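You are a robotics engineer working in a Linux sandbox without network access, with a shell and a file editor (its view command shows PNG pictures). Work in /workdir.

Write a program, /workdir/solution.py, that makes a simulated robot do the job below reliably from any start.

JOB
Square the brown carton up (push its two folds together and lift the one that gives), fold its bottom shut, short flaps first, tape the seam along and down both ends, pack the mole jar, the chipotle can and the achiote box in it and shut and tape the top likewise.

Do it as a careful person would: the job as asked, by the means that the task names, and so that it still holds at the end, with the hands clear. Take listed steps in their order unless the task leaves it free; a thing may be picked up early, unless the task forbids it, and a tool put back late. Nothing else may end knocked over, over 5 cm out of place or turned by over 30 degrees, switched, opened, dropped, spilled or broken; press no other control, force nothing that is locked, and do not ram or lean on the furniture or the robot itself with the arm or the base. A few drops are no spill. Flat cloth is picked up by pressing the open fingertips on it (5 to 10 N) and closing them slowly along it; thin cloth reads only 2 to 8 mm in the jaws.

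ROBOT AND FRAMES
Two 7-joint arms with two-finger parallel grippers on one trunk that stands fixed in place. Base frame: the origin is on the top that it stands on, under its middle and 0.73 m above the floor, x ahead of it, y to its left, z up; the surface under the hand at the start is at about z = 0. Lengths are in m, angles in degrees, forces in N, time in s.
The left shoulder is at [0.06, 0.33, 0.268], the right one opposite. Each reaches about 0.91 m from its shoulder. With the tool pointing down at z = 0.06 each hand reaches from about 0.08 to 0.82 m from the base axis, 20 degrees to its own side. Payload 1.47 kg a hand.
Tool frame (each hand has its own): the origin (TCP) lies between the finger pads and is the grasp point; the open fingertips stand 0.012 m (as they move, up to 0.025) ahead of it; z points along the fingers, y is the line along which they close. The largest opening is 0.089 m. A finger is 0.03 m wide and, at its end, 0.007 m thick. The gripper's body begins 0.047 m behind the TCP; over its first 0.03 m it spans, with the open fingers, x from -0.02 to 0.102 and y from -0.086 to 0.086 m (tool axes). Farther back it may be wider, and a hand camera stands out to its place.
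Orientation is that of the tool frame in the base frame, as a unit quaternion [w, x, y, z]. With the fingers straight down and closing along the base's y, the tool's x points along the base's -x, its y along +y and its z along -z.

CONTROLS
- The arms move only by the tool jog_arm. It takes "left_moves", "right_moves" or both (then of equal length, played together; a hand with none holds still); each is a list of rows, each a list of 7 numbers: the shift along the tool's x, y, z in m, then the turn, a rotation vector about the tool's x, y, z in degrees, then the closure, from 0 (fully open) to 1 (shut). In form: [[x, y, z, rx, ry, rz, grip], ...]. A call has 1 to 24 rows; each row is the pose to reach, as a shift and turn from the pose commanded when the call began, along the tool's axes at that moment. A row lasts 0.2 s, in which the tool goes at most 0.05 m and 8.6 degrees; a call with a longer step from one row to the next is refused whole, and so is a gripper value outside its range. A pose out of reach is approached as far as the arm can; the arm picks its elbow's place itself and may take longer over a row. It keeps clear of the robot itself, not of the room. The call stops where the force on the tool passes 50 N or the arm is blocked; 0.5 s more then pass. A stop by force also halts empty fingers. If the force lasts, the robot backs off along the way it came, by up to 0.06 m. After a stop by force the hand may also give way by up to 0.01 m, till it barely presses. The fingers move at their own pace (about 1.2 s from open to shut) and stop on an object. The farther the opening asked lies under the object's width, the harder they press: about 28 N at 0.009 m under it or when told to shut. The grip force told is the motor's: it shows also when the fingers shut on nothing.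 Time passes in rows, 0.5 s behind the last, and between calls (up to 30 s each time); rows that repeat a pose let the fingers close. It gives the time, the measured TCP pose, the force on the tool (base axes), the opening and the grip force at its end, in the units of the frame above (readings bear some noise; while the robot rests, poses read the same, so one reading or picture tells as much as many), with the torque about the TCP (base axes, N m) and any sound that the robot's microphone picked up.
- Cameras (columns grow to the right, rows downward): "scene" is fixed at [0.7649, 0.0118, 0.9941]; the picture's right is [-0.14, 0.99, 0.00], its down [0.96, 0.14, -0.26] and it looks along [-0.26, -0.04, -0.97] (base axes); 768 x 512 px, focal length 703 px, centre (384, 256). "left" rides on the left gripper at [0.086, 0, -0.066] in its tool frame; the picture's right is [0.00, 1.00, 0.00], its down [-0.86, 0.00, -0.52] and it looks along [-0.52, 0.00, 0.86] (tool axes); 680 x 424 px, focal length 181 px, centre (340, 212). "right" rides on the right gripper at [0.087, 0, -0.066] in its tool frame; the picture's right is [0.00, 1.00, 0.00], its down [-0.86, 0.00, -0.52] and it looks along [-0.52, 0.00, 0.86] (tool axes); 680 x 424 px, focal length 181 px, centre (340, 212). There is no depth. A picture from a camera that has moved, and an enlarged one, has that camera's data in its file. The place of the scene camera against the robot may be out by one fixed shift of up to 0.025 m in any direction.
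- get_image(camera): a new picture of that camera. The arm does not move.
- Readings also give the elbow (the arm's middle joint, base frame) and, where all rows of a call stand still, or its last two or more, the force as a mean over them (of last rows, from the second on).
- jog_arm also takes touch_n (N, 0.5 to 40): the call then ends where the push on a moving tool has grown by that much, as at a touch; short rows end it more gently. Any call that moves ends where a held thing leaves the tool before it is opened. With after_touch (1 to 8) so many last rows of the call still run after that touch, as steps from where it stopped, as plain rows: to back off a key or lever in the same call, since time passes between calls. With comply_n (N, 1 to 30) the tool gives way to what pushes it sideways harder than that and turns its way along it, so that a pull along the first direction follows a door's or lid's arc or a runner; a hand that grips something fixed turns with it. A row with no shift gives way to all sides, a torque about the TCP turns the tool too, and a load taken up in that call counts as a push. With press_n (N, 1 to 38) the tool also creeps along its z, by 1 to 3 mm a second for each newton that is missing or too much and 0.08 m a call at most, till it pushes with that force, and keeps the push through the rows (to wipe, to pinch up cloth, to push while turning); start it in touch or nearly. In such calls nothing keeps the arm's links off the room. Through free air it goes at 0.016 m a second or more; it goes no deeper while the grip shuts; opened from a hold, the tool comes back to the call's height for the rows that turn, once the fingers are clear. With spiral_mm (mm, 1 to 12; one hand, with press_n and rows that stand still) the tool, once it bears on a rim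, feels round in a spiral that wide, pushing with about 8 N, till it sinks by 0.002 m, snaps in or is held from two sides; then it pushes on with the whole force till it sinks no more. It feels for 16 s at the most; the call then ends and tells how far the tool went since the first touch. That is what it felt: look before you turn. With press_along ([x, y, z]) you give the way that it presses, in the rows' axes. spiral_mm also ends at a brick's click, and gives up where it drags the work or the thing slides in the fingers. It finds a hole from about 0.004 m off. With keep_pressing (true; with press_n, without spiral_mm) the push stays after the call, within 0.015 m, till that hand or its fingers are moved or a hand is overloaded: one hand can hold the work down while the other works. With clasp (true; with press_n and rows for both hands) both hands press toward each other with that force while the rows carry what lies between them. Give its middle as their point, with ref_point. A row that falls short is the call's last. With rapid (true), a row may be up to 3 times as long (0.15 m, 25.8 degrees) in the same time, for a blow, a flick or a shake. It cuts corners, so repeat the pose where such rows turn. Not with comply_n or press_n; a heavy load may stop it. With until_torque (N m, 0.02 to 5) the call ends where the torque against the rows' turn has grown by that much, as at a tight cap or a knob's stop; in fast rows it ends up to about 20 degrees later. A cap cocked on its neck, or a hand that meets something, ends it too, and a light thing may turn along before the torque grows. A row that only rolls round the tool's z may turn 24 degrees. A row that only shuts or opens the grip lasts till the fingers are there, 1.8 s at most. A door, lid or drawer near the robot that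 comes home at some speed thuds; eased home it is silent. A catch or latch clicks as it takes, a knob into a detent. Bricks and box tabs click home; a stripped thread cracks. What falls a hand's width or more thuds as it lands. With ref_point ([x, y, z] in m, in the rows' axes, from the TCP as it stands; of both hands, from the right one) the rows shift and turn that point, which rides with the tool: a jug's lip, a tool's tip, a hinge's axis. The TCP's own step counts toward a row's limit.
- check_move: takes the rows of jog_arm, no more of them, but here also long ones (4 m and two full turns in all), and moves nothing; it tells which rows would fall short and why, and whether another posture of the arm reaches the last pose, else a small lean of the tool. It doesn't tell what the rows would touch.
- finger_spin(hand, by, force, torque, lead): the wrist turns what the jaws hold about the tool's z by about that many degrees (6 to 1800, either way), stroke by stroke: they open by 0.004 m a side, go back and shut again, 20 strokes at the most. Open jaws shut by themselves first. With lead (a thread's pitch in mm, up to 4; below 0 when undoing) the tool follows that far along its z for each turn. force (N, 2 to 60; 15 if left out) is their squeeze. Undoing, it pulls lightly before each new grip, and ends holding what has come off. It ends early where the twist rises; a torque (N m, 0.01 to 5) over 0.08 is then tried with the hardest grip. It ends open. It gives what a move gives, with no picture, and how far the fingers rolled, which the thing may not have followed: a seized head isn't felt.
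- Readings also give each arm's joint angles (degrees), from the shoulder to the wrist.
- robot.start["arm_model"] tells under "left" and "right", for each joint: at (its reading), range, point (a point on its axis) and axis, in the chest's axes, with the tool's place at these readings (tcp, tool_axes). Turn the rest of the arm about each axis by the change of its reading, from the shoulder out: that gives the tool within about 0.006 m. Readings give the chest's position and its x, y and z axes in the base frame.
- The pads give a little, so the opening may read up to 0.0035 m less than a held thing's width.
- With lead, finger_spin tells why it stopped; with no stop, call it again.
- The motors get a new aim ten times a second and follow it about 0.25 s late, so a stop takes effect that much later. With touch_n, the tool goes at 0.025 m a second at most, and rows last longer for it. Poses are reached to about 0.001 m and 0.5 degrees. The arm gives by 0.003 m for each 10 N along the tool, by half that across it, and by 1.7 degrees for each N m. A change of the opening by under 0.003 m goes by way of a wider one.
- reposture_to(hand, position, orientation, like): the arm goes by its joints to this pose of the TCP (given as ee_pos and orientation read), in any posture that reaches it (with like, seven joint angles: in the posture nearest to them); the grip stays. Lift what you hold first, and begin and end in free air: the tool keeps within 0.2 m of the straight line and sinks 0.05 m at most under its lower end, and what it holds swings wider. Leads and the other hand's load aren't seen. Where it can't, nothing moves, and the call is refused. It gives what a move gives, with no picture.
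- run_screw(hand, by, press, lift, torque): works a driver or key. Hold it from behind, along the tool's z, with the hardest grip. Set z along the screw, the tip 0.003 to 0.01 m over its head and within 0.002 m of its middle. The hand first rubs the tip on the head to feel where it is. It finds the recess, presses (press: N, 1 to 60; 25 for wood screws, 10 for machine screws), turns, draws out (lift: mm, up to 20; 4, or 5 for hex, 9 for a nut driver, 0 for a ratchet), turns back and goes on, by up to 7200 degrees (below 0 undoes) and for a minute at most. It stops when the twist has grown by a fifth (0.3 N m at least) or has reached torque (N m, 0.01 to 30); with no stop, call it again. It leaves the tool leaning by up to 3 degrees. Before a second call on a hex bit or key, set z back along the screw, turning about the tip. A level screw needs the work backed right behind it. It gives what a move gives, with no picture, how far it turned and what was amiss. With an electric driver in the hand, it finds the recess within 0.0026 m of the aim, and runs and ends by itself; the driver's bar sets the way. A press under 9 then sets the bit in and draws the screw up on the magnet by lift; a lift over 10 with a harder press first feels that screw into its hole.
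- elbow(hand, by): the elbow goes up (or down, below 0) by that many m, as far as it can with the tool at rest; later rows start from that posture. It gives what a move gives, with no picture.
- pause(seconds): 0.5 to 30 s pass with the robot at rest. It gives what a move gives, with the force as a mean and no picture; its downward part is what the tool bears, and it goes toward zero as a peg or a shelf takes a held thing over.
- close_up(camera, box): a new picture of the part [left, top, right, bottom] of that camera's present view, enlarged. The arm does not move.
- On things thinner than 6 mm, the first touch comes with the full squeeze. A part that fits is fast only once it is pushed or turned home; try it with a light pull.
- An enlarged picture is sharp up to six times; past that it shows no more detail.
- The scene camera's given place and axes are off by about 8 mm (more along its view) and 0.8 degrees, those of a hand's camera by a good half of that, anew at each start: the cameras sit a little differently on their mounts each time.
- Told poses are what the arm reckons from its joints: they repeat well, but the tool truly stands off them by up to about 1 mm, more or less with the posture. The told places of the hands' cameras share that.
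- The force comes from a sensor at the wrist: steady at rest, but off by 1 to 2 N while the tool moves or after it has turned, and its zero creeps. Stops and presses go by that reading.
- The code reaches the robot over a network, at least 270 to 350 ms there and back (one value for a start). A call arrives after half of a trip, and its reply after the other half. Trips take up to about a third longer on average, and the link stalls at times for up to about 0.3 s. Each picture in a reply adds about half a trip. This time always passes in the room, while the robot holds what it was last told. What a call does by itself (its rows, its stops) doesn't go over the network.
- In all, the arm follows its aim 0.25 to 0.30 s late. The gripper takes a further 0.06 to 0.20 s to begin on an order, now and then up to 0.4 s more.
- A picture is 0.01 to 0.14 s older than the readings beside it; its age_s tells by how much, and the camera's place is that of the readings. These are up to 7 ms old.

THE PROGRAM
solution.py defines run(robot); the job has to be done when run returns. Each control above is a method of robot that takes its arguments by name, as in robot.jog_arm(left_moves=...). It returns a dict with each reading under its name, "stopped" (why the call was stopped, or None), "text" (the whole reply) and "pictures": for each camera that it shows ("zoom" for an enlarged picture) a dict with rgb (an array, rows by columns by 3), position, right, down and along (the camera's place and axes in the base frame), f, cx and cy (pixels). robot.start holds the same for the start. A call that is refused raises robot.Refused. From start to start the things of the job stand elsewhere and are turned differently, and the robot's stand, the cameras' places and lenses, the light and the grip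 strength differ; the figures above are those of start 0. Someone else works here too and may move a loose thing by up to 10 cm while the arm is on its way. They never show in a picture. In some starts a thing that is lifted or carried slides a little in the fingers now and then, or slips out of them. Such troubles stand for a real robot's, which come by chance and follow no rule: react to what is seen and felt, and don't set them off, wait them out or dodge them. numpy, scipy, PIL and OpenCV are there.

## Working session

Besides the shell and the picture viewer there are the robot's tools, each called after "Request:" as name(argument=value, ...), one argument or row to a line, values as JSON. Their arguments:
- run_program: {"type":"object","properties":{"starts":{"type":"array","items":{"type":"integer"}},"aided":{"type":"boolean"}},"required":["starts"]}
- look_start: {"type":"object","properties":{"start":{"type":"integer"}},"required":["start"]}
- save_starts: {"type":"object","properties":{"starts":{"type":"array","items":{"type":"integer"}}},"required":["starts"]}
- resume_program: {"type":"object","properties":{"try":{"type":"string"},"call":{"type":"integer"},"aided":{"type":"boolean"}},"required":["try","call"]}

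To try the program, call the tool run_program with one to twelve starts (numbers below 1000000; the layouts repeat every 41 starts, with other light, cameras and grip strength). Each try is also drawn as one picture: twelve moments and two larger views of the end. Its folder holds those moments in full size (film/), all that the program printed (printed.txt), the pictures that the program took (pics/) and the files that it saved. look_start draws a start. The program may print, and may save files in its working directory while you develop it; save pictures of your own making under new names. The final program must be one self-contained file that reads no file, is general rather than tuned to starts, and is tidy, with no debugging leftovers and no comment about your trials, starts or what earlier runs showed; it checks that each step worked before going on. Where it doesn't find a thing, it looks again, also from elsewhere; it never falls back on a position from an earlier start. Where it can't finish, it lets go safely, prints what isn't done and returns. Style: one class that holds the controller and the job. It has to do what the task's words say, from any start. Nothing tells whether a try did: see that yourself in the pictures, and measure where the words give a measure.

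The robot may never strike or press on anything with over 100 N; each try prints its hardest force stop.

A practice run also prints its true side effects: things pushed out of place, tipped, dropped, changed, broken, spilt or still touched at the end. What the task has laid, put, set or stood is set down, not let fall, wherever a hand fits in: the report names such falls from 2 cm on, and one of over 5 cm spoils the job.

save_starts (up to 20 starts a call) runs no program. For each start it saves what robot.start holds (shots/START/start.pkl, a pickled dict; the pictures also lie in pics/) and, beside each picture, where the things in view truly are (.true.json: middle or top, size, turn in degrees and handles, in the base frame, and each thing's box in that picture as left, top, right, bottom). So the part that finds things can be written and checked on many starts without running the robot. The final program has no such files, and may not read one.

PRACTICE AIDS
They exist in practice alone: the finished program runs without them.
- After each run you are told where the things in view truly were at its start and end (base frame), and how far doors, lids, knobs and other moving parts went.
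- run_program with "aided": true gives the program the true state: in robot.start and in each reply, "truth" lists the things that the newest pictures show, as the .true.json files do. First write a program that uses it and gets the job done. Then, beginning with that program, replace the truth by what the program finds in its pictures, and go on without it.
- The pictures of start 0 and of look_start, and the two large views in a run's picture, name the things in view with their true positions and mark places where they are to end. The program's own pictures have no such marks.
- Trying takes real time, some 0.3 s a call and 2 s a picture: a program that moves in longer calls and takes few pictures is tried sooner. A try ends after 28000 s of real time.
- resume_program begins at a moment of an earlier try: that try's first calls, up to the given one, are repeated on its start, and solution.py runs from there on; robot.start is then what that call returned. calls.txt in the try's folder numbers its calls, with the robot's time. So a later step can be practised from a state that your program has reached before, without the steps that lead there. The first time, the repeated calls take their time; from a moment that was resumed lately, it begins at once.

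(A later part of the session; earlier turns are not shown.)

```bash
cd /workdir; cat src/c_motion.py
```

```text
class Packer:
    """Drives both arms and does the job."""

    def __init__(self, robot):
        self.robot, self.reply = robot, robot.start
        self.rng = np.random.default_rng(0)
        self.arm = {h: Arm(robot.start["arm_model"][h], np.array(robot.start["chest position"])) for h in HANDS}
        self.aim = {h: (*self.measured(h), 0.0) for h in HANDS}  # commanded place, axes and grip
        self.held = {}  # hand: the name of what it holds
        self.home = {}  # name: the pose that a thing was first taken from, and the hand's pose to set it there
        self.things = {}  # name: obstacle blocks
        self.pose = {}  # name: x, y and heading
        self.form = "flat"  # the carton's shape
        self.upright = False  # whether its top is up
        self.free = -0.6, 0.46  # between these y the table is known to be free of the room
        self.table_end = None  # how far out the carton's middle may stand
        self.taped_at = None  # the carton's heading when the last strip was laid
        self.new_strip = False  # whether a strip has been laid and not yet looked at
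        self.lie = "tape gun"  # how the gun lies on the table
        self.gun_tilt = 0.0  # how far the gun is tilted in the fingers
        self.failures = 0  # how often the present step has gone wrong
        self.holding_down = False  # whether the left hand presses on the carton
        self.sounds = []
        self.cameras = {"left": new_camera(1), "right": new_camera(1), "scene": new_camera(0.5)}

    # ------------------------------------------------------------ readings

    def measured(self, hand):
        w, x, y, z = self.reply[hand + "_orientation"]
        return np.array(self.reply[hand + "_ee_pos"]), Rotation.from_quat([x, y, z, w]).as_matrix()

    def joints(self, hand):
        return np.array(self.reply[hand + "_joint angles"])

    def force(self, hand):
        return np.array(self.reply.get(hand + "_mean force", self.reply[hand + "_wrist_force"]))

    def width(self, hand):
        return self.reply[hand + "_gripper_width"]

    def tool_balls(self, hand, grip):
        """Balls round a hand and what it holds, in its tool frame."""
        load = np.reshape(LOADS.get(self.held.get(hand), ()), (-1, 4))
        if hand == "right":
            load[:, :3] = load[:, :3] @ rot(Y, self.gun_tilt).T
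        return np.vstack([hand_balls(grip), load])

    def check_held(self):
        for hand, name in self.held.items():
            if self.width(hand) < WIDTHS[name] - 0.008 or self.reply[hand + "_gripper_force"] < 6:
                self.call("pause", seconds=2)
                if self.width(hand) < WIDTHS[name] - 0.008:
                    del self.held[hand]
                    self.note(name, self.pose[name])
                    raise Trouble(f"the {name} has slipped from the fingers")

    # -------------------------------------------------------------- moving

    def move(self, steps, step=0.04, turn=7.5, **options):
        """Plays steps {hand: (place, axes, grip)} one after the other. Tells whether they ran to their end."""
        rows, last = [], dict(self.aim)
        for goals in steps:
            n = max(steps_between(last[h], goal, step, turn) for h, goal in goals.items())
            rows += [dict(zip(goals, row)) for row in zip(*(between(last[h], goal, n) for h, goal in goals.items()))]
            last.update(goals)
        while rows:
            batch, before = rows[:int(np.ceil(len(rows) / np.ceil(len(rows) / 22)))], dict(self.aim)
            moves = {}
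            for h in batch[0]:
                self.guard(h, [row[h] for row in batch])
                p0, R0, _ = self.aim[h]
                moves[h + "_moves"] = [np.r_[R0.T @ (p - p0), rotvec(R0.T @ R), g].tolist() for p, R, g in (r[h] for r in batch)]
            self.call("jog_arm", **moves, **options)
            self.aim.update(batch[-1])
            stopped = self.reply["stopped"]
            if stopped:
                if "as much as" not in stopped: print("halt", stopped[8:100])  # DEV
                self.settle(before, batch[0])
            self.check_held()
            if stopped:
                row = min(int(re.search(r"row (\d+)", stopped + "row 99")[1]), len(batch))
                return PARTED in stopped and self.move(rows[row - 1:], step, turn, **options)
            rows = rows[len(batch):]
            for h, (place, axes, grip) in batch[-1].items():
                (p, R), give = self.measured(h), norm(self.force(h))
                if norm(place - p) > 0.006 + 0.0012 * give or norm(rotvec(axes.T @ R)) > 3 + 0.4 * give:
                    print("astray", h, place - p, self.joints(h), self.reply["text"].split("time:")[0])  # DEV
                    self.aim[h], stopped = (p, R, grip), True
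            if stopped:
                return False
        return True

    def call(self, control, **arguments):
        self.reply = getattr(self.robot, control)(**arguments)
        self.sounds += (self.reply.get("heard") or "").replace(",", " ").split()

    def settle(self, before, moving):
        """After a stop both hands stay where they are; the left one takes up its push on the carton again."""
        self.aim = {h: (*self.measured(h), self.aim[h][2]) for h in HANDS}
        if self.holding_down and "left" not in moving:
            self.move([{"left": before["left"]}])

    def go(self, hand, *poses, **options):
        return self.move([{hand: pose} for pose in poses], **options)

    def shift(self, hand, by, **options):
        return self.go(hand, moved(self.aim[hand], by), **options)

    def grip(self, hand, closure):
        return self.go(hand, moved(self.aim[hand], 0, closure))

    def press(self, hand, way, newtons, rest, give, most):
        """Edges along a way till the push, over the force at rest, is as asked. give: metres for each newton."""
        gone = 0.0
        for _ in range(12):
            missing = newtons + (self.force(hand) - rest) @ way
            if abs(missing) < 0.3 + 0.08 * newtons:
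                return True
            by = float(np.clip(missing * give, -0.008, min(0.008, most - gone)))
            gone += by
            if abs(by) < 1e-4 or not self.shift(hand, by * way, step=0.004):
                break
        return abs(missing) < 0.4 * newtons

    # ------------------------------------------------------------ planning

    def blocks(self, but=()):
        return [b for name, blocks in self.things.items() if name not in but for b in blocks]

    def body(self, hand, q, grip):
        """Centres and radii of the balls round an arm, its hand and its load."""
        arm, tool = self.arm[hand], self.tool_balls(hand, grip)
        p, R = arm.pose(q)
        return (np.concatenate([arm.balls(q), p[:, None] + tool[:, :3] @ np.swapaxes(R, 1, 2)], 1),
                np.r_[arm.radii, tool[:, 3]])

    def standing(self, hand):
        centres, radii = self.body(hand, self.joints(hand)[None], self.aim[hand][2])
        return centres[0], radii

    def hand_gap(self, hand, path, but=(), avoid=None):
        """How near a hand and its load come to the things, and to the balls to avoid, along a path."""
        path = densify(path)
        tools = [self.tool_balls(hand, grip) for _, _, grip in path]
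        centres = np.array([p + tool[:, :3] @ R.T for (p, R, _), tool in zip(path, tools)])
        gap = gap_to_blocks(centres, tools[0][:, 3], self.blocks(but)).min()
        return gap if avoid is None else min(gap, gap_to_balls(centres, tools[0][:, 3], *avoid).min() - 0.01)

    def follow(self, hand, q, path, avoid=None):
        """Tracks a path from each posture. Gives their marks (above 0: it can be done) and their tracks."""
        arm, tracks, worst, haste = self.arm[hand], [], np.zeros(len(q)), np.zeros(len(q))
        for p, R, _ in densify(path):
            new, error = arm.solve(q, p, R, 3)
            worst, haste = np.maximum(worst, error / 0.004), np.maximum(haste, np.abs(new - q).max(1))
            tracks.append(new)
            q = new
        tracks = np.stack(tracks, 1)
        balls = arm.balls(tracks.reshape(-1, 7))
        gap = gap_to_blocks(balls, arm.radii, self.blocks())
        if avoid is not None:
            gap = np.minimum(gap, gap_to_balls(balls, arm.radii, *avoid) - 0.01)
        gap, slack = gap.reshape(len(q), -1).min(1), arm.slack(tracks).min(1)
        mark = np.minimum.reduce([(gap - 0.005) / 0.05, (slack - 3) / 25, (45 - haste) / 28]).clip(None, 1)
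        return np.where(worst > 1, np.minimum(mark, 0) - np.log(np.maximum(worst, 1)), mark), tracks

    def explain(self, hand, track):  # DEV
        if track is None: return print(hand, "no posture")  # DEV
        arm = self.arm[hand]; G = {n: gap_to_blocks(arm.balls(track)[:, :, None], arm.radii[:, None], b).min(0) for n, b in self.things.items()}  # DEV
        n = min(G, key=lambda n: G[n].min())  # DEV
        print(hand, n, "gap %.3f ball %d slack %.0f haste %.0f" % (G[n].min(), G[n].argmin(), arm.slack(track).min(), np.abs(np.diff(track, axis=0)).max(initial=0)), track[arm.slack(track).argmin()].round())  # DEV
    def guard(self, hand, rows):
        """Refuses rows that would run the arm into something."""
        arm = self.arm[hand]
        track = self.follow(hand, self.joints(hand)[None], [self.aim[hand]] + rows[::-3][::-1])[1][0]
        gaps = gap_to_blocks(arm.balls(track), arm.radii, self.blocks())
        if gaps.min() < min(0, gaps[0] - 0.005):
            self.explain(hand, track)  # DEV
            raise Trouble(f"the {hand} arm would hit something")

    def plan(self, hand, path, avoid=None, tries=160):
        """The best posture to begin a path in: its mark and its track."""
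        now = self.joints(hand)
        q = self.arm[hand].postures(path[0][0], path[0][1], now, self.rng, tries)
        if not len(q):
            return -9.0, None
        marks, tracks = self.follow(hand, q, path, avoid)
        elbow = self.arm[hand].balls(q)[:, 6, 2]
        far = 0.0004 * (1 + 2 * self.failures) * norm(q - now)
        best = np.argmax(np.minimum(marks, 0.3 + 0.25 * marks) - far + 0.6 * elbow - np.abs(q) @ AWKWARD - (marks < 0))
        return marks[best], tracks[best]

    def route(self, hand, goal, margin=0.03):
        """Postures by which an arm gets to a goal through free air, with this margin or, failing that, a smaller one."""
        arm, grip, start = self.arm[hand], self.aim[hand][2], self.joints(hand)
        blocks, other, own = self.blocks(), self.standing(OTHER[hand]), len(ARM_BALLS)

        def gaps(q):
            centres, radii = self.body(hand, q, grip)
            foot = [block(arm.points[0] - 0.15 * UP, np.eye(3), (0.11, 0.11, 0.3))]
            return np.minimum.reduce([gap_to_blocks(centres, radii, blocks), gap_to_balls(centres, radii, *other) - 0.01,
                                      gap_to_blocks(centres[:, own - 4:], radii[own - 4:], foot),
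                                      gap_to_balls(centres[:, own - 3:], radii[own - 3:], centres[:, :7], radii[:7]),
                                      gap_to_balls(centres[:, own + 1:], radii[own + 1:], centres[:, 7:12], radii[7:12]) + 0.01])

        ends = gaps(np.array([start, goal])) - 0.003

        def free(a, b):
            q = np.linspace(a, b, int(np.abs(b - a).max() / 3) + 2)
            need = np.minimum(margin, np.minimum(ends[0] + 0.0005 * norm(q - start), ends[1] + 0.0005 * norm(q - goal)))
            return (gaps(q) >= need).all()

        def chain(tree, k):
            return [] if k < 0 else chain(tree, tree[k][1]) + [tree[k][0]]

        if free(start, goal):
            return [goal]
        trees = [(start, -1)], [(goal, -1)]
        for tree in trees:  # straight up is the likeliest way out
            p, R = arm.pose(tree[0][0][None])
            for rise in (0.06, 0.13, 0.22):
                q = arm.solve(tree[-1][0][None], p[0] + rise * UP, R[0], 8)[0][0]
                if q[3] > 35 and free(tree[-1][0], q):
                    tree.append((q, len(tree) - 1))
        pairs = [(i, j) for i in range(len(trees[0])) for j in range(len(trees[1]))]
        for attempt in range(int(4.5 / margin)):
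            for i, j in pairs:
                if free(trees[0][i][0], trees[1][j][0]):
                    way, short = chain(trees[0], i) + chain(trees[1], j)[::-1], []
                    while len(way) > 1:
                        way = way[next(k for k in range(len(way) - 1, 0, -1) if k == 1 or free(way[0], way[k])):]
                        short.append(way[0])
                    return short
            side, pairs = attempt % 2, []
            target = start + (goal - start) * self.rng.random() + self.rng.normal(0, 20 + attempt / 25, 7)
            target = np.clip(target, arm.range[0] + 8, arm.range[1] - 8)
            k = int(np.argmin([norm(q - target) for q, _ in trees[side]]))
            origin = trees[side][k][0]
            q = origin + (target - origin) * min(1, self.rng.uniform(20, 90) / norm(target - origin))
            if q[3] > 35 and free(origin, q):
                trees[side].append((q, k))
                mate = int(np.argmin([norm(w - q) for w, _ in trees[1 - side]]))
                pairs = [(mate, len(trees[1]) - 1) if side else (len(trees[0]) - 1, mate)]
        if margin > 0.005:
            return self.route(hand, goal, margin / 2)
        print("route", start.round(), goal.round(), ends, len(trees[0]), len(trees[1]))  # DEV
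        raise Trouble(f"there is no free way for the {hand} arm")

    def swing(self, hand, q, depth=0):
        """Goes to a posture along the straight line between the joint angles."""
        way = np.linspace(self.joints(hand), q, 15)
        p, R = self.arm[hand].pose(way)
        bulge = norm(p - np.linspace(p[0], p[-1], 15)).max()
        short = np.ptp(way, axis=0).max() < (45 if hand in self.held else 100)
        if depth >= 3 or (short and bulge < 0.12 and p[:, 2].min() > min(p[0, 2], p[-1, 2]) - 0.03):
            try:
                before = dict(self.aim)
                self.call("reposture_to", hand=hand, position=p[-1].tolist(), like=q.tolist(),
                          orientation=np.roll(Rotation.from_matrix(R[-1]).as_quat(), 1).tolist())
                self.aim[hand], stopped = (*self.measured(hand), self.aim[hand][2]), self.reply["stopped"]
                if np.abs(q - self.joints(hand)).max() > 8 or stopped: print("swing", hand, q.round(), self.joints(hand), stopped)  # DEV
                if stopped:
                    self.settle(before, [hand])
                self.check_held()
                if not stopped:
                    return
                if PARTED not in stopped or depth > 4:
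                    raise Trouble(f"the {hand} arm was stopped on its way")
            except self.robot.Refused as refusal:
                print("refused", hand, depth, q.round(), refusal)  # DEV
                if depth >= 3:
                    if not self.go(hand, *[(a, b, self.aim[hand][2]) for a, b in zip(p[2::3], R[2::3])]):
                        raise Trouble(f"the {hand} arm cannot get on")
                    return
        self.swing(hand, (self.joints(hand) + q) / 2, depth + 1)
        self.swing(hand, q, depth + 1)

    def glide(self, hand, path):
        """Takes a load to the start of a path along straight lines. Tells whether the arm can go that way."""
        now, goal, other = self.aim[hand], path[0], self.standing(OTHER[hand])
        high = [moved(w, (max(now[0][2], goal[0][2]) - w[0][2]) * UP) for w in (now, *between(now, goal, 2))]
        for lead in ([now, goal], [now, high[1], goal], [now, *high, goal]):
            if self.hand_gap(hand, lead, avoid=other) > 0.008 and self.follow(hand, self.joints(hand)[None], lead + path, other)[0][0] > 0.25:
                return self.go(hand, *lead[1:], step=0.025, turn=6)
        print("no glide", hand)  # DEV
        return False

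    def reach(self, steps):
        """Brings the hands to the first of the steps, in postures that suit all of them."""
        goals = {}
        for hand in steps[0]:
            if hand in self.held and self.glide(hand, [step[hand] for step in steps]):
                return
            avoid = None if OTHER[hand] in steps[0] else self.standing(OTHER[hand])
            mark, track = self.plan(hand, [step[hand] for step in steps], avoid)
            if mark < 0.4: print("reach", round(mark, 2), end=" "); self.explain(hand, track)  # DEV
            if mark < -0.1:
                raise Trouble(f"the {hand} arm has no room to work")
            goals[hand] = track[0]

        def room(hand):
            return gap_to_balls(*self.body(hand, goals[hand][None], 0), *self.standing(OTHER[hand]))[0]

        for hand in sorted(goals, key=room, reverse=True):
            for q in self.route(hand, goals[hand]):
                self.swing(hand, q)
        self.move(steps[:1])

    def choose(self, way, options, but=("carton", "table"), best=-np.inf, first=None):
        """The first option whose way leaves hands and arms enough room, or else the one that leaves most, and its mark.

        With first, the hands' room counts in only so many steps."""
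        choice = None
        for option in options:
            steps = way(option)
            paths = {hand: [step[hand] for step in steps] for hand in steps[0]}
            mark = min(self.hand_gap(hand, path[:first], but) for hand, path in paths.items()) / 0.02
            for hand, path in paths.items():
                if mark > best:
                    mark = min(mark, self.plan(hand, path, tries=40)[0])
            if mark > best:
                best, choice = mark, option
            if best > ROOMY:
                break
        return choice, best
```

```bash
cd /workdir; cat src/d_find.py src/f_pack.py
```

```text
    # ------------------------------------------------------------- finding

    def views(self, pictures):
        balls = [np.concatenate(part) for part in zip(*(self.standing(h) for h in HANDS))]
        return [View(picture, self.cameras[name], *balls) for name, picture in pictures.items()]

    def look(self, cameras=("scene", "left", "right")):
        return self.views({name: self.robot.get_image(camera=name)["pictures"][name] for name in cameras})

    def size(self):
        return np.ptp(SHAPES[self.form][0][0].reshape(-1, 3), axis=0)

    def outline(self, name):
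        """Prisms that hold a thing."""
        if name == "tape gun":
            parts = slab(0.14, 0.03, 0, 0.048), slab(0.106, 0.12, 0, 0.058, HUB - 0.007 * Y), slab(0.08, 0.07, 0, 0.056, (0.21, -0.012, 0))
            return [as_it_lies(part, self.lie) for part in parts]
        if name == "leaflet":
            return [slab(0.01, 0.42, 0, 0.3) @ LEAFLET_LEAN.T]
        if name in GOODS:
            return [slab(*GOODS[name][:2], 0, GOODS[name][2] + CARD)]
        if name == "carton" and self.form == "open":
            return SHAPES["open"][0][0]
        length, width, height = (0.3, 0.15, 0.014) if name == "tray" else self.size()
        return [slab(length, width, 0, height)]

    def note(self, name, pose):
        """Records where a thing is, also as an obstacle."""
        self.pose[name], self.things[name] = np.array(pose, float), []
        for prism in self.outline(name):
            corners = placed(prism, pose)
            R = frame(placed(prism[1, 0], pose[:3]) - placed(prism[0, 0], pose[:3]), corners[0, 0] - corners[0, 1])
            self.things[name].append(block(corners.mean((0, 1)), R, np.ptp(corners.reshape(-1, 3) @ R, axis=0)))

    def hide(self, views, name):
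        for view in views:
            for prism in self.outline(name):
                view.hide(placed(prism * (1.03, 1.03, 1), self.pose[name]))

    def spy(self, views, name, *ranges):
        """Looks for a thing in the views and records it. Tells whether it is there."""
        found = []
        for form in {"carton": [self.form], "tape gun": LIES}.get(name, [name]):
            pose = search(views, SHAPES[form], *ranges)
            self.report(name, pose, quality(views, SHAPES[form], pose))  # DEV
            if quality(views, SHAPES[form], pose) > LEAST_QUALITY.get(name if name == "carton" else form, 0.15):
                found.append((likeness(views, SHAPES[form], pose[None])[0], form, pose))
                if form == name:
                    break
        if not found:
            return False
        _, form, pose = max(found)
        if name == "tape gun":
            self.lie = form
        self.note(name, pose)
        return True

    def spy_near(self, views, name, reach, pose):
        if name == "carton":
            bulk = [block((*pose[:2], self.size()[2] / 2), rot(UP, pose[2]), self.size())]
            for view in views:  # from close by, a flap that stands a little askew would count for too much
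                view.trust *= np.clip(gap_to_blocks(view.place[None], 0, bulk) / 0.35, 0.05, 1) ** 2
            slant = [(-30, 90, 15)] if self.form == "lying tube" else []
            return self.spy(views, name, *around(pose, reach, 0.04, 24 if reach < 0.2 else 84, 12), *slant)
        if name == "tape gun":
            hub = search(views, [(drum(0.037, 0.053, 0.055), "some red", 1)], *around(placed(HUB, pose), reach + 0.05, 0.025))
            return self.spy(views, name, *around((*hub[:2], pose[2]), 0.14, 0.02, 180, 10))
        return self.spy(views, name, *around(pose, reach, 0.02, 60 * (name == "achiote box"), 60))

    def find(self, name, cameras=("scene", "left", "right")):
        """Looks for a thing near its last place and, if it is not there, all round from above."""
        for reach in (0.12, 0.4):
            views = self.look(cameras)
            for other in self.pose if name != "carton" else ():
                if other == "carton" or reach > 0.2 and other not in (name, "tray"):
                    self.hide(views, other)
            if self.spy_near(views, name, reach, self.pose[name]):
                return views
            if reach < 0.2:
                self.stand_back()
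                cameras = self.cameras
        raise Trouble(f"the {name} is not to be seen as it should be")

    def near_side(self):
        """How near to the robot a hand can stay, clear of the leaflet."""
        return max(0.5, self.pose["leaflet"][0] + 0.15) if "leaflet" in self.pose else 0.55

    def stand_back(self):
        """Takes the free hands up to where their cameras overlook the table: after each failure to other places."""
        apart, rise = ((0.24, 0), (0.34, 0.04), (0.16, 0.07))[self.failures % 3]
        height, ahead = (0.24, 0) if self.form == "flat" and not self.failures else (0.33 + rise, 0.5)
        free = [h for h in HANDS if h not in self.held and not (self.holding_down and h == "left")]
        if free:
            self.reach([{h: (vec(self.near_side(), -0.08 + apart * SIDE[h], height), frame(ahead * X - UP, X), 0.0) for h in free}])

    def fence(self, spare=(-0.01, -0.01)):
        """Keeps the arms from what may stand beside and behind the things on the table, beyond this much room to the right and left."""
        sides = [middle[1] + s * np.abs(R[1]) @ half for name, blocks in self.things.items()
                 if name in ("tape gun", "tray") for middle, R, half in blocks for s in (-1, 1)]
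        right, left = self.free = min([self.free[0]] + [y - spare[0] for y in sides]), max([self.free[1]] + [y + spare[1] for y in sides])
        self.things["table"] = [block((0.4, 0, -0.05), np.eye(3), (2, 2, 0.1))]
        self.things["room"] = [block((0.3, right - 0.1, 0.5), np.eye(3), (2, 0.2, 2)),
                               block((0.3, left + 0.5, 0.07), np.eye(3), (1.4, 1, 0.2)),
                               block((0.3, left + 0.56, 0.1), np.eye(3), (1.4, 1, 0.28)),
                               block((0, 0, 0.5), np.eye(3), (0.08, 0.08, 1)),
                               block((-0.3, 0, 0.5), np.eye(3), (0.2, 3, 2))]

    def spy_flat(self, views):
        """Finds the flat carton and learns from it how each camera shows colours."""
        for view in views:
            table = view.sample(mesh((0.3, 0.7, 0.02), (-0.55, 0.4, 0.02), 0))
            if np.isfinite(table).any():
                view.camera.brown[:2] += np.nanpercentile(table, 40, 0)[:2] + (0.19, 0.24)
        if not self.spy(views, "carton", (0.3, 0.8, 0.03), (-0.4, 0.4, 0.03), (6, 180, 12)):
            return False
        for view in views:
            card = view.sample(placed(mesh((-0.17, 0.17, 0.02), (-0.1, 0.1, 0.02), 0.01), self.pose["carton"]))
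            if np.isfinite(card).mean() > 0.2:
                view.camera.brown += np.nanmedian(card, 0)
        return True

    def survey(self):
        """Finds everything on the table, from two sides, and calibrates the cameras on the flat carton."""
        board = (0.2, 0.55, 0.03), (-0.3, 0.3, 0.033), (-48, 49, 12)
        pictures = {name: self.robot.get_image(camera=name)["pictures"][name] for name in self.cameras} \
            if self.things else self.robot.start["pictures"]
        first, views = self.views(pictures), self.views(pictures)
        if self.spy_flat(views):
            self.hide(views, "carton")
        self.spy(views, "leaflet", *board)
        self.fence()
        self.stand_back()
        views = self.look()
        if not self.spy_flat(views):
            raise Trouble("the flat carton is not to be seen")
        pose = calibrate(views + [v for v in first if v.camera.trust == 1], self.pose["carton"])
        # The slot between the upper flaps lies toward the fold that stays on the table.
        slots = [np.nansum([np.nanmean(np.min(view.sample(placed(mesh((s - 0.012, s + 0.0121, 0.002), (-0.095, 0.1, 0.19), 0.012), pose))
                                              .reshape(2, -1, 3)[..., 2], 1)) for view in views])
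                 for s in ((SHORT - LONG) / 2, (LONG - SHORT) / 2)]
        self.note("carton", pose + (0, 0, 180 * (slots[1] < slots[0] - 0.3)))
        self.report("carton", self.pose["carton"], slots[0] - slots[1])  # DEV
        self.table_end = pose[0] + 0.04
        self.hide(views, "carton")
        if self.spy(views, "leaflet", *board):
            self.hide(views, "leaflet")
        else:
            raise Trouble("the leaflet is not to be seen")
        goods = list(GOODS)[::1 if self.failures == 2 else -1]
        for name, beside in zip(["tape gun", *goods], [None, None, *goods]):
            if not (beside and self.spy_near(views, name, 0.16, self.pose[beside]) or self.spy_near(views, name, 0.56, vec(0.45, 0, 180))):
                raise Trouble(f"the {name} is not to be seen")
            self.hide(views, name)
        self.spy(views, "tray", *around(np.median([self.pose[name] for name in GOODS], 0), 0.04, 0.008, 88, 4))
        self.fence((0.09, 0.02))

    def approach(self, name, way, options=(None,), cameras=("scene", "left", "right")):
        """Brings the hands to the start of way(pose, option) and looks again. Gives the steps and the option that suits."""
        for _ in range(4):
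            was = self.pose[name]
            option = self.choose(partial(way, was), options(was) if callable(options) else options,
                                 (name, "table", "tray" * (name in GOODS)), first=2 if name in GOODS else None)[0]
            self.reach(way(was, option))
            start = dict(self.aim)
            self.find(name, cameras)
            steps = way(self.pose[name], option)
            if all(steps_between(start[h], steps[0][h], 0.03, 12) == 1 and self.aim[h] is start[h] for h in steps[0]):
                self.move(steps[:1])
                return steps, option
        raise Trouble(f"the {name} does not stay in its place")

    def off_leaflet(self, pose, margin=0.015):
        """The carton's pose, moved out as far as it takes to keep its foot off the leaflet."""
        foot, out, _ = axes_of(self.pose["leaflet"])
        short = margin - ((placed(slab(*self.size()[:2], 0, 0), pose) - foot) @ out).min()
        return pose + max(short, 0) * out

    def rim(self, pose):
        """Points round the carton's foot."""
        corners = slab(*self.size()[:2], 0.006, 0)[0]
        return placed(np.concatenate([np.linspace(a, b, 16) for a, b in zip(corners, np.roll(corners, 1, 0))]), pose)

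    def crowding(self, pose):
        """By how much the carton would stand too near to other things or too far out."""
        return max(pose[0] - self.table_end, 0) + sum(
            max(room - gap_to_blocks(self.rim(pose), 0, self.things.get(name, [])), 0)
            for name, room in (("tape gun", 0.09), ("tray", 0.04), *((name, 0.1) for name in GOODS)))

    def best_place(self, headings, *needs):
        """A pose for the carton in which the hands have room for each (way, options) that is needed."""
        now, places = self.pose["carton"], []
        for (rank, turn), y, margin in product(enumerate(headings), np.arange(-0.21, 0.1, 0.03), (0.015, 0.04, 0.075, 0.11)):
            pose = self.off_leaflet(vec(0.43 + margin, y, now[2] + wrap(turn - now[2], 180)), margin)
            far = max(norm(pose[:2] - arm.points[0, :2]) for arm in self.arm.values())
            places.append((abs(far - 0.58) + 0.2 * abs(pose[1]) + 0.012 * rank + 3 * self.crowding(pose), pose))
        places = [pose for _, pose in sorted(places, key=lambda p: p[0])]
        stay = self.form != "lying tube" and min(abs(wrap(turn - now[2], 180)) for turn in headings) < 6
        best, choice = -np.inf, None
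        for pose in [now] * int(stay) + places[:8] + places[8:60:3]:
            self.note("carton", pose)
            mark = np.inf
            for way, options in needs:
                if mark > best:
                    mark = min(mark, self.choose(partial(way, pose), options, best=best)[1])
            if mark > best:
                best, choice = mark, pose
            if best > ROOMY - 0.1:
                break
        self.note("carton", now)
        if best < 0.4: print("place", round(best, 2), choice)  # DEV
        return choice
    # ------------------------------------------------------------- packing

    @staticmethod
    def goods_grasp(name, point, out, play, lean=None, roll=0):
        """The left hand at a thing that stands at a point, with its camera toward out and its fingers this much wider."""
        height, offset, usual = GRASPS[name]
        lean = usual if lean is None else lean
        return (point + offset * out + (height + 0.02 * abs(sin(roll))) * UP, rot(out, roll) @ frame(-UP * cos(lean) - out * sin(lean), out),
                1 - (WIDTHS[name] + play) / OPENING if play else 1.0)

    @staticmethod
    def berth(name, pose):
        """Where a thing is to stand, and the side for the hand's camera.

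        The three stand in a row across the middle, where the short flaps pass them when they are creased."""
        middle, along, across = axes_of(pose, left=True)
        side = {"mole jar": 1, "chipotle can": -1}.get(name)
        return (middle + 0.054 * side * across, -side * across) if side else (middle + 0.009 * along, -along)

    def pick(self, name):
        def way(pose, option):
            roll, onward, turn = option
            grasp = self.goods_grasp(name, vec(*pose[:2], 0), rot(UP, turn + pose[2] * boxy) @ X, 0.024, roll=roll)
            return [grasp] + onward * [moved(grasp, 0.215 * UP), *(step["left"] for step in self.stow_way(name, self.pose["carton"]))]

        boxy, toward = name == "achiote box", heading(self.berth(name, self.pose["carton"])[1])
        turns = (0, 180) if boxy else [toward + turn for turn in sorted(range(-180, 180, 20), key=abs)]
        self.take("left", name, way, list(product((0, 14, -14) if boxy else (0,), (1, 0), turns)))
        self.shift("left", 0.1 * UP, step=0.015)

    def stow_way(self, name, pose, _=None, play=0):
        """The way down into the carton. The box ends short of its berth, where the fingers have room beside it."""
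        point, out = self.berth(name, pose)
        lean = GRASPS[name][2]
        track = (0.215, 0.018, 15 * (name == "mole jar")), (0.125, 0.014, 2), (0.085, 0.014, 2), (0.068, 0.003, lean), (0.026, 0, lean)
        if name == "achiote box":
            track = (0.215, -0.039, lean), (0.03, -0.039, lean)
        return [{"left": self.goods_grasp(name, point + off * out + rise * UP, out, play, tilt)} for rise, off, tilt in track]

    def leave_berth(self, name):
        """Lets go of a thing and takes the hand out of the carton."""
        steps = self.stow_way(name, self.pose["carton"], play=0.009)[::-1]
        print("set", self.aim["left"][0] - steps[0]["left"][0], self.force("left"))  # DEV
        self.held.pop("left", None)
        self.grip("left", steps[0]["left"][2])
        self.move(steps, step=0.015, turn=4)
        self.go("left", moved(self.aim["left"], 0.02 * UP, 0.0))

    def seen_inside(self, name):
        """How far from its berth a thing's top is seen in the carton."""
        views, top = self.find("carton")[1:2], SHAPES[name][-1:]
        point, out = self.berth(name, self.pose["carton"])
        if name == "achiote box":
            views[0].hide(drum(0.032, 0.07, 0.074, self.berth("mole jar", self.pose["carton"])[0]))
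        pose = search(views, top, *around((*point[:2], heading(out)), 0.09 if self.failures else 0.045, 0.015))
        self.report(name, pose, quality(views, top, pose)); print("berth", pose[:2] - point[:2])  # DEV
        if quality(views, top, pose) < 0.45:
            raise Trouble(f"the {name} is not to be seen in the carton")
        return vec(*pose[:2], 0) - point

    def nudge(self, name, off):
        """Grips a thing where it stands in the carton and slides it to its berth: the box in short hops."""
        hops = int(np.ceil(norm(off) / 0.021)) if name == "achiote box" else 1
        steps = self.stow_way(name, self.pose["carton"] + off / hops, play=0.012)
        low = moved(steps[-1]["left"], -0.024 * UP)
        for step in steps:
            self.come_down(step)
        for _ in range(hops):
            self.grip("left", low[2])
            self.come_down({"left": low})
            self.grip("left", 1.0)
            self.shift("left", 0.002 * UP - off / hops, step=0.004, touch_n=6)
        self.leave_berth(name)

    def stow(self, name):
        self.set_for(PACKING, *((partial(self.stow_way, other), [None]) for other in GOODS if other in self.pose))
        self.pick(name)
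        steps = self.approach("carton", partial(self.stow_way, name))[0]
        if not self.move(steps[1:], step=0.008, turn=3, touch_n=4):
            self.show("blocked")  # DEV
            raise Trouble(f"the {name} does not go in")
        if self.shift("left", -0.036 * UP, step=0.002, touch_n=4):
            raise Trouble(f"the {name} does not reach the bottom")
        self.leave_berth(name)

    def pack(self, name):
        """Puts a thing in the carton, unless it has fallen into it, and sees that it stands in its berth."""
        if name in self.pose and (not self.failures or self.attempt(f"find the {name} on the table", partial(self.find, name))):
            self.stow(name)
        else:
            self.reach(self.stow_way(name, self.pose["carton"], play=0.03)[:1])
        for _ in range(4):
            off = self.seen_inside(name)
            self.things.pop(name, None)
            self.pose.pop(name, None)
            if norm(off) < 0.009:
                return
            self.nudge(name, off)
        raise Trouble(f"the {name} does not stay in its place in the carton")

    # ------------------------------------------------------------- the job

    def steps(self):
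        def shut(side):
            return [(f"set the carton straight to shut its {side}", self.face_the_gun),
                    (f"fold the short {side} flaps", self.fold_short_flaps), (f"fold the long {side} flaps", self.fold_long_flaps),
                    (f"tape the first half of the {side} seam", self.tape_half), ("turn the carton round", self.turn_round),
                    (f"tape the second half of the {side} seam", self.tape_half)]

        return [("find the things", self.survey), ("square the carton", self.square), ("stand it bottom up", partial(self.tip_over, 0, "tube")),
                *shut("bottom"), ("lay it on its side", partial(self.tip_over, 1, "lying")), ("stand it upright", partial(self.tip_over, 2, "open")),
                *((f"pack the {name}", partial(self.pack, name)) for name in GOODS), *shut("top"), ("take the hands away", self.stand_back)]

    def back_off(self, for_good=False):
        """Lifts the hands off the work and puts back what they hold."""
        if "carton" in self.pose:
            self.note("carton", self.pose["carton"])
        self.holding_down &= not for_good
        for hand in HANDS[self.holding_down:]:
            for _ in range(4):
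                if self.hand_gap(hand, [self.aim[hand]], ("leaflet", "room")) < 0.02:
                    self.shift(hand, 0.05 * UP, step=0.01, touch_n=15)
        for hand in list(self.held):
            self.put_back(hand)

    def attempt(self, text, *actions):
        """Tells whether the actions have worked."""
        try:
            for action in actions:
                action()
        except (Trouble, self.robot.Refused) as trouble:
            print(f"Trying to {text}: {trouble}.")
            self.trouble(text, trouble)  # DEV
            return False
        return True

    def do_job(self):
        steps = self.steps()
        for number, (text, step) in enumerate(steps):
            if not self.begin(number, text): continue  # DEV
            for self.failures in range(TRIES):
                if self.attempt(text, step):
                    break
                self.attempt("back off", partial(self.back_off, self.failures == TRIES - 1))
            else:
                self.attempt("take the hands away", self.stand_back)
                print("Not done: " + "; ".join(text for text, _ in steps[number:]) + ".")
                return
        print("The carton is packed, and taped shut at the bottom and the top.")


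def run(robot):
    Packer(robot).do_job()
```

```bash
cd /workdir; sed -n 1,300p src/e_job.py
```

```text
    # ------------------------------------------------------------ handling

    def come_down(self, step, newtons=4):
        if not self.move([step], step=0.01, turn=3, touch_n=newtons):
            raise Trouble("a hand has come down on something")

    def squeeze(self):
        """How hard the hands press toward each other."""
        return (self.force("left") - self.force("right")) @ unit(self.aim["left"][0] - self.aim["right"][0]) / 2

    def take(self, hand, name, way, options=(None,)):
        """Grips a thing and gives the option that suits.

        way(pose, option) gives the grasp and the poses that the arm should be able to go on to."""
        def steps(pose, option):
            path = way(pose, option)
            return [{hand: w} for w in (moved(path[0], 0.09 * UP), *path)]

        (_, low, *_), option = self.approach(name, steps, options, ("scene", hand))
        if not self.move([low], step=0.01, touch_n=4):
            if norm(self.aim[hand][0] - low[hand][0]) > 0.008:
                raise Trouble(f"the fingers do not get round the {name}")
            self.shift(hand, 0.007 * UP)
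        self.grip(hand, 1.0)
        if not -0.006 < self.width(hand) - WIDTHS[name] < 0.008:
            self.grip(hand, low[hand][2])
            raise Trouble(f"the fingers have missed the {name}")
        home = self.home.get(name, [self.pose[name]])[0]
        self.home[name] = home, way(home, option)[0]
        self.held[hand] = name
        del self.things[name]
        return option

    def release(self, hand, pose, grip):
        """Lets go of a thing that now has this pose, and lifts the hand off it."""
        name = self.held.pop(hand)
        self.grip(hand, grip)
        self.shift(hand, 0.1 * UP)
        self.note(name, pose)

    def set_down(self, hand, pose, low):
        """Sets what a hand holds down in a pose, for which the hand's own is low."""
        self.reach([{hand: moved(low, rise * UP, 1.0)} for rise in (0.1, 0)])
        self.go(hand, moved(low, 0.06 * UP, 1.0), step=0.02)
        self.go(hand, moved(low, 0, 1.0), step=0.005, touch_n=8)
        self.release(hand, pose, low[2])

    def put_back(self, hand):
        """Sets what a hand holds down where it was first taken from."""
        name = self.held[hand]
        self.set_down(hand, *self.home[name])
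        del self.home[name]

    def slide(self, name, way, options, newtons):
        """Presses the right hand's fingertips on a thing and slides it over the table. way(pose, option) gives their first and last pose."""
        def steps(pose, option):
            first, last = way(pose, option)
            return [{"right": w} for w in (moved(first, (0.18 - first[0][2]) * UP), moved(first, 0.01 * UP), last)]

        _, low, end = self.approach(name, steps, options)[0]
        self.come_down(low)
        if not self.press("right", -UP, newtons, self.force("right"), 0.0005, 0.025):
            raise Trouble(f"the fingertips have missed the {name}")
        self.go("right", moved(end["right"], (self.aim["right"][0] - end["right"][0]) * UP), step=0.008, turn=2, touch_n=14)
        self.shift("right", 0.08 * UP)

    # ------------------------------------------------------------ squaring

    def fold_step(self, pose, angle, gap=0.0, rise=0.0, sink=0.0, seat=0.0):
        """Both hands at the two folds of a carton that lies on a long wall with this pose and stands open by this angle.

        Each has an edge of a fingertip in the groove of its fold, or stands a gap off it.
        rise lifts both hands, sink lowers the one at the upper fold and seat the one on the table."""
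        middle, along, _ = axes_of(pose)
        lifter = "left" if along[1] > 0 else "right"
        lean = np.interp(angle, (60, 88), (7, 26))
        low = middle - (LONG / 2 + gap + CARD * sin(angle)) * along + (0.03 * sin(lean) + rise - seat) * UP
        high = middle + (LONG / 2 + SHORT * cos(angle) + gap) * along + (CARD + SHORT * sin(angle) + rise - sink) * UP
        half, tip = fingertip(0.75)
        R = frame(-UP * cos(22) - along * sin(22), np.cross(along, UP) * SIDE[lifter])
        return {lifter: (high - R @ vec(0, -SIDE[lifter] * half, tip), R, 0.75), OTHER[lifter]: poke(low, -along, lean, edge=-0.015)}

    @staticmethod
    def lower_wall(pose):
        """The pose of the wall on which a flat or half-open carton lies, and how far it stands open."""
        angle = 90 - pose[3] if len(pose) > 3 else 2.0
        return vec(*placed(-SHORT / 2 * cos(angle) * X, pose[:3])[:2], pose[2]), angle

    def make_room(self):
        """Slides the flat carton aside if the fingers have no room at its folds."""
        def room(pose):
            step = self.fold_step(*self.lower_wall(pose), gap=0.012)
            return min(gap_to_blocks(self.rim(pose), 0, self.blocks(("carton", "table"))),
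                       *(self.hand_gap(h, [step[h]], ("carton", "table")) for h in HANDS))

        def way(pose, goal):
            return [poke(placed(vec(-0.02, 0, 0.014), p), axes_of(p)[2], 0, 0.0) for p in (pose, goal)]

        now = self.pose["carton"]
        print("room", room(now))  # DEV
        if room(now) > 0.004:
            return
        changes = [vec(x, y, turn) for x in (-0.04, -0.02, 0, 0.02) for y in np.arange(-0.075, 0.08, 0.015) for turn in range(-16, 17, 8)]
        goal = now + max(changes, key=lambda c: min(room(now + c), 0.014) - 0.08 * norm(c * (1, 1, 0.004)))
        print("drag", goal - now, room(goal))  # DEV
        self.slide("carton", way, [goal], 7)
        self.note("carton", goal)

    def raising(self, pose, end):
        """Steps that come down at the folds and open the carton till it lies square with the pose end."""
        wall, start = self.lower_wall(pose)
        steps = [self.fold_step(wall, start, 0.012, 0.13), self.fold_step(wall, start, 0.012, 0.002)]
        for share in np.linspace(0.05, 1, 14):
            angle = start + (88 - start) * share
            steps.append(self.fold_step(wall + (end - wall) * share ** 2, angle, np.interp(angle, (8, 45, 88), (-0.014, -0.004, 0.0))))
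        return steps

    def raise_walls(self):
        """Pushes the two folds together and lifts the one that gives, till the carton lies square."""
        form, self.form = self.form, "lying tube"
        end = self.best_place(TIPPING, *self.clasp_needs(partial(self.tipping, *self.tips()[0])))
        self.form = form
        self.note("carton", self.pose["carton"])
        steps = self.approach("carton", self.raising, [end])[0]
        wall, start = self.lower_wall(self.pose["carton"])
        self.move([self.fold_step(wall, start, 0.012, 0.025)])
        self.come_down(steps[1], 5)
        rest, flat = self.squeeze(), start < 10

        def push(way, least, **options):
            if not self.move(way, **options):
                self.move([self.fold_step(wall, start, -0.007), steps[1]], step=0.012)
                raise Trouble("the fold does not give")
            if flat and self.squeeze() - rest < least:
                raise Trouble("a finger has come off its fold")

        push([self.fold_step(wall, start, gap, seat=0.001) for gap in (0.007, -0.007)], 3, step=0.004)
        if flat:
            push([self.fold_step(wall, 7, gap, seat=0.001) for gap in (-0.014, -0.02 - 0.002 * self.failures)], 12, step=0.003)
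            self.show("pushed")  # DEV
        del self.things["carton"]
        push(steps[3:9], 2, step=0.012, touch_n=12)
        push(steps[9:], -np.inf, step=0.012)
        self.form = "lying tube"
        self.note("carton", (*end, 0))
        self.show("up")  # DEV

    def crease_folds(self, overbend):
        """Bends the lying carton past square by its upper fold, so that it springs back to square."""
        wall = self.pose["carton"][:3]
        lifter, stay = self.fold_step(wall, 90)

        def bent(angle):
            return self.fold_step(wall, angle, (CARD - 0.005 * cos(angle)) / sin(angle), sink=np.interp(angle, (90, 125), (0.009, 0.006)))[lifter]

        self.go(lifter, bent(90), step=0.002)
        self.show("press")  # DEV
        out, inward = -axes_of(wall)[1], min(self.near_side() - self.aim[stay][0][0], 0) * X
        if not self.go(stay, poke(self.aim[stay][0] + 0.08 * UP + 0.06 * out + 0.7 * inward, out, 16),
                       poke(self.aim[stay][0] + 0.22 * UP + 0.11 * out + inward, out, 8)):
            raise Trouble("a hand does not get out of the way")
        self.go(lifter, *map(bent, np.linspace(90, overbend, 8)), step=0.012)
        self.call("pause", seconds=10)
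        self.show("bent")  # DEV
        self.go(lifter, *map(bent, np.linspace(overbend, 90, 8)), step=0.012)
        self.show("back")  # DEV
        self.shift(lifter, 0.05 * UP + 0.02 * axes_of(wall)[1], step=0.01)

    def square(self):
        if self.failures:
            self.form = "lying tube"
            self.find("carton")
            if self.pose["carton"][3] > 81:
                self.form = "flat"
                self.note("carton", self.pose["carton"][:3])
        if self.form == "flat":
            self.make_room()
        self.raise_walls()
        self.crease_folds(145 + 2 * self.failures)
        self.find("carton")
        if abs(self.pose["carton"][3]) > 9:
            raise Trouble("the carton does not stay square")

    # ------------------------------------------------- turning with two hands

    @staticmethod
    def clasp_way(course, hand, pose, style):
        """One hand's steps to come down beside the carton, clasp it, take it along a course and let go.

        course(pose) gives its track of (middle, heading, roll), the half of its length and the tool's least lean."""
        track, half, lean = course(pose)

        def step(point, turn, roll, gap, rise=0.0):
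            along = rot(UP, turn) @ X
            return {hand: poke(point + SIDE[hand] * (half + gap) * along + rise * UP, SIDE[hand] * along,
                               lean + style[1], 0.5, rot(along, -roll - style[0]), -0.015)}

        return ([step(*track[0], 0.03, 0.05), step(*track[0], 0.016)] + [step(*w, -0.008) for w in track]
                + [step(*track[-1], 0.02), step(*track[-1], 0.035, 0.05)])

    def clasp_needs(self, course):
        return [(partial(self.clasp_way, course, hand), STYLES) for hand in HANDS]

    def carry(self, course, form, goal):
        """Clasps the carton between both hands and takes it along a course, at whose end it has this form and pose."""
        def way(pose, styles):
            return [{**left, **right} for left, right in zip(*(self.clasp_way(course, h, pose, s) for h, s in zip(HANDS, styles)))]

        def options(pose):
            return [[self.choose(partial(one, pose), styles)[0] for one, styles in self.clasp_needs(course)]]

        steps, option = self.approach("carton", way, options)
        self.come_down(steps[1])
        rest = self.squeeze()
        try:
            self.move(steps[2:3], step=0.005)
            print("clasp", option, round(self.squeeze() - rest, 1))  # DEV
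            if self.squeeze() - rest < 3:
                raise Trouble("the hands have missed the carton")
            del self.things["carton"]
            there = self.move(steps[3:-3], step=0.02, turn=5)
            if not there and steps_between(self.aim["left"], steps[-3]["left"], 0.02, 5) > 3:
                self.move([{h: moved(self.aim[h], -0.005 * UP) for h in HANDS}], step=0.002)
                raise Trouble("the carton was stopped on its way")
            self.form = form
            self.note("carton", goal)
            self.move(steps[-3:-2], step=0.002)
            self.show("carried %.1f" % (self.squeeze() - rest))  # DEV
        finally:
            apart = unit((self.aim["left"][0] - self.aim["right"][0]) * (1, 1, 0))
            self.move([{h: moved(self.aim[h], 0.028 * SIDE[h] * apart) for h in HANDS}], step=0.008)
            self.move([{h: moved(self.aim[h], 0.015 * SIDE[h] * apart + 0.05 * UP) for h in HANDS}])

    def tips(self):
        """The three quarter turns: which way round, the carton's half depth and height before, and where it is clasped."""
        return ((np.sign(sin(self.pose["carton"][2])), TUBE, FLANK, (0, 0.006)),
                (-1, FLANK, TALL / 2, (0, 0.035)), (-1, TALL / 2, FLANK, (-0.024, 0)))

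    @staticmethod
    def tipping(way_round, depth, height, hold, pose):
        """The course of a quarter turn about the carton's length: its far side goes up if way_round is 1, down if it is -1.

        hold is where the hands clasp its ends: away from the robot and up, from their middle."""
        (middle, along, across), track = axes_of(pose, left=True), []
        for share, rise in ((0, 0), *((s, 0.008) for s in np.linspace(0, 1, 10)), (1, 0.001)):
            angle = 90 * share * way_round
            point = middle + (height * cos(angle) + depth * abs(sin(angle)) + rise) * UP
            track.append((point + rot(along, -angle) @ (hold[0] * across + hold[1] * UP), heading(along), angle - 45 * way_round))
        return track, END, 29 + abs(sum(pose[3:]))

    def tip_over(self, number, form):
        if self.form != form:
            if number:
                self.set_for(TIPPING, *(need for tip in self.tips()[number:] for need in self.clasp_needs(partial(self.tipping, *tip))))
            self.carry(partial(self.tipping, *self.tips()[number]), form, self.pose["carton"][:3])
        self.upright = number == 2
        self.find("carton")

    def swivel(self, goal):
        """Turns and shifts the carton on the table to this pose, in as many holds as it takes."""
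        height, lean = {"tube": (0.15, 28), "low": (0.075, 16), "lying": (0.14, 16), "open": (0.075, 28), "tall": (0.155, 16)}[self.form]

        def course(skew, end, pose):
            track = [(self.off_leaflet(pose + (end - pose) * share, 0.012) if share else pose, rise)
                     for share, rise in ((0, 0), *((s, 0.005) for s in np.linspace(0, 1, 9)), (1, 0))]
            return [(vec(*p[:2], height + rise), p[2] + skew, 0) for p, rise in track], self.size()[int(abs(wrap(skew, 180)) > 45)] / 2, lean

        for _ in range(6):
            now = self.pose["carton"]
            lead = np.clip(goal[2] - now[2], -16, 16) / 2
            skew = 90 + wrap(now[2] - 90 + lead, 90) - lead - now[2]  # from the seam to the line between the hands
            last, end, best = abs(goal[2] + skew - 90) < 50, self.off_leaflet(goal), -np.inf
            for x, aside in product((goal[0], 0.5), (0, 0.04, -0.04)) if not last else ():
                stop = self.off_leaflet(vec(x, goal[1] + aside, 90 + 45 * np.sign(lead) - skew))
                needs = self.clasp_needs(partial(course, skew, stop))
                mark = min(self.choose(partial(way, now), styles, best=best)[1] for way, styles in needs)
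                if mark > best and (not aside or gap_to_blocks(self.rim(stop), 0, self.blocks(("carton", "table", "leaflet"))) > 0.025):
                    best, end = mark, stop
                if best > 0.3:
                    break
            self.carry(partial(course, skew, end), self.form, end)
            if last:
                return
        raise Trouble("the carton does not turn")

    def set_for(self, headings, *needs, near=None):
        """Moves the carton, if need be, to where the hands have room for what is needed; near picks which way round."""
        goal = self.best_place(headings, *needs).copy()
        if near is not None:
            goal[2] += 180 * round((near - goal[2]) / 180)
        if (goal != self.pose["carton"]).any():
            self.swivel(goal)

    # ------------------------------------------------------------- folding

    def deck(self):
        """The height of the side that is being shut."""
        return LOW if self.upright else TALL
```

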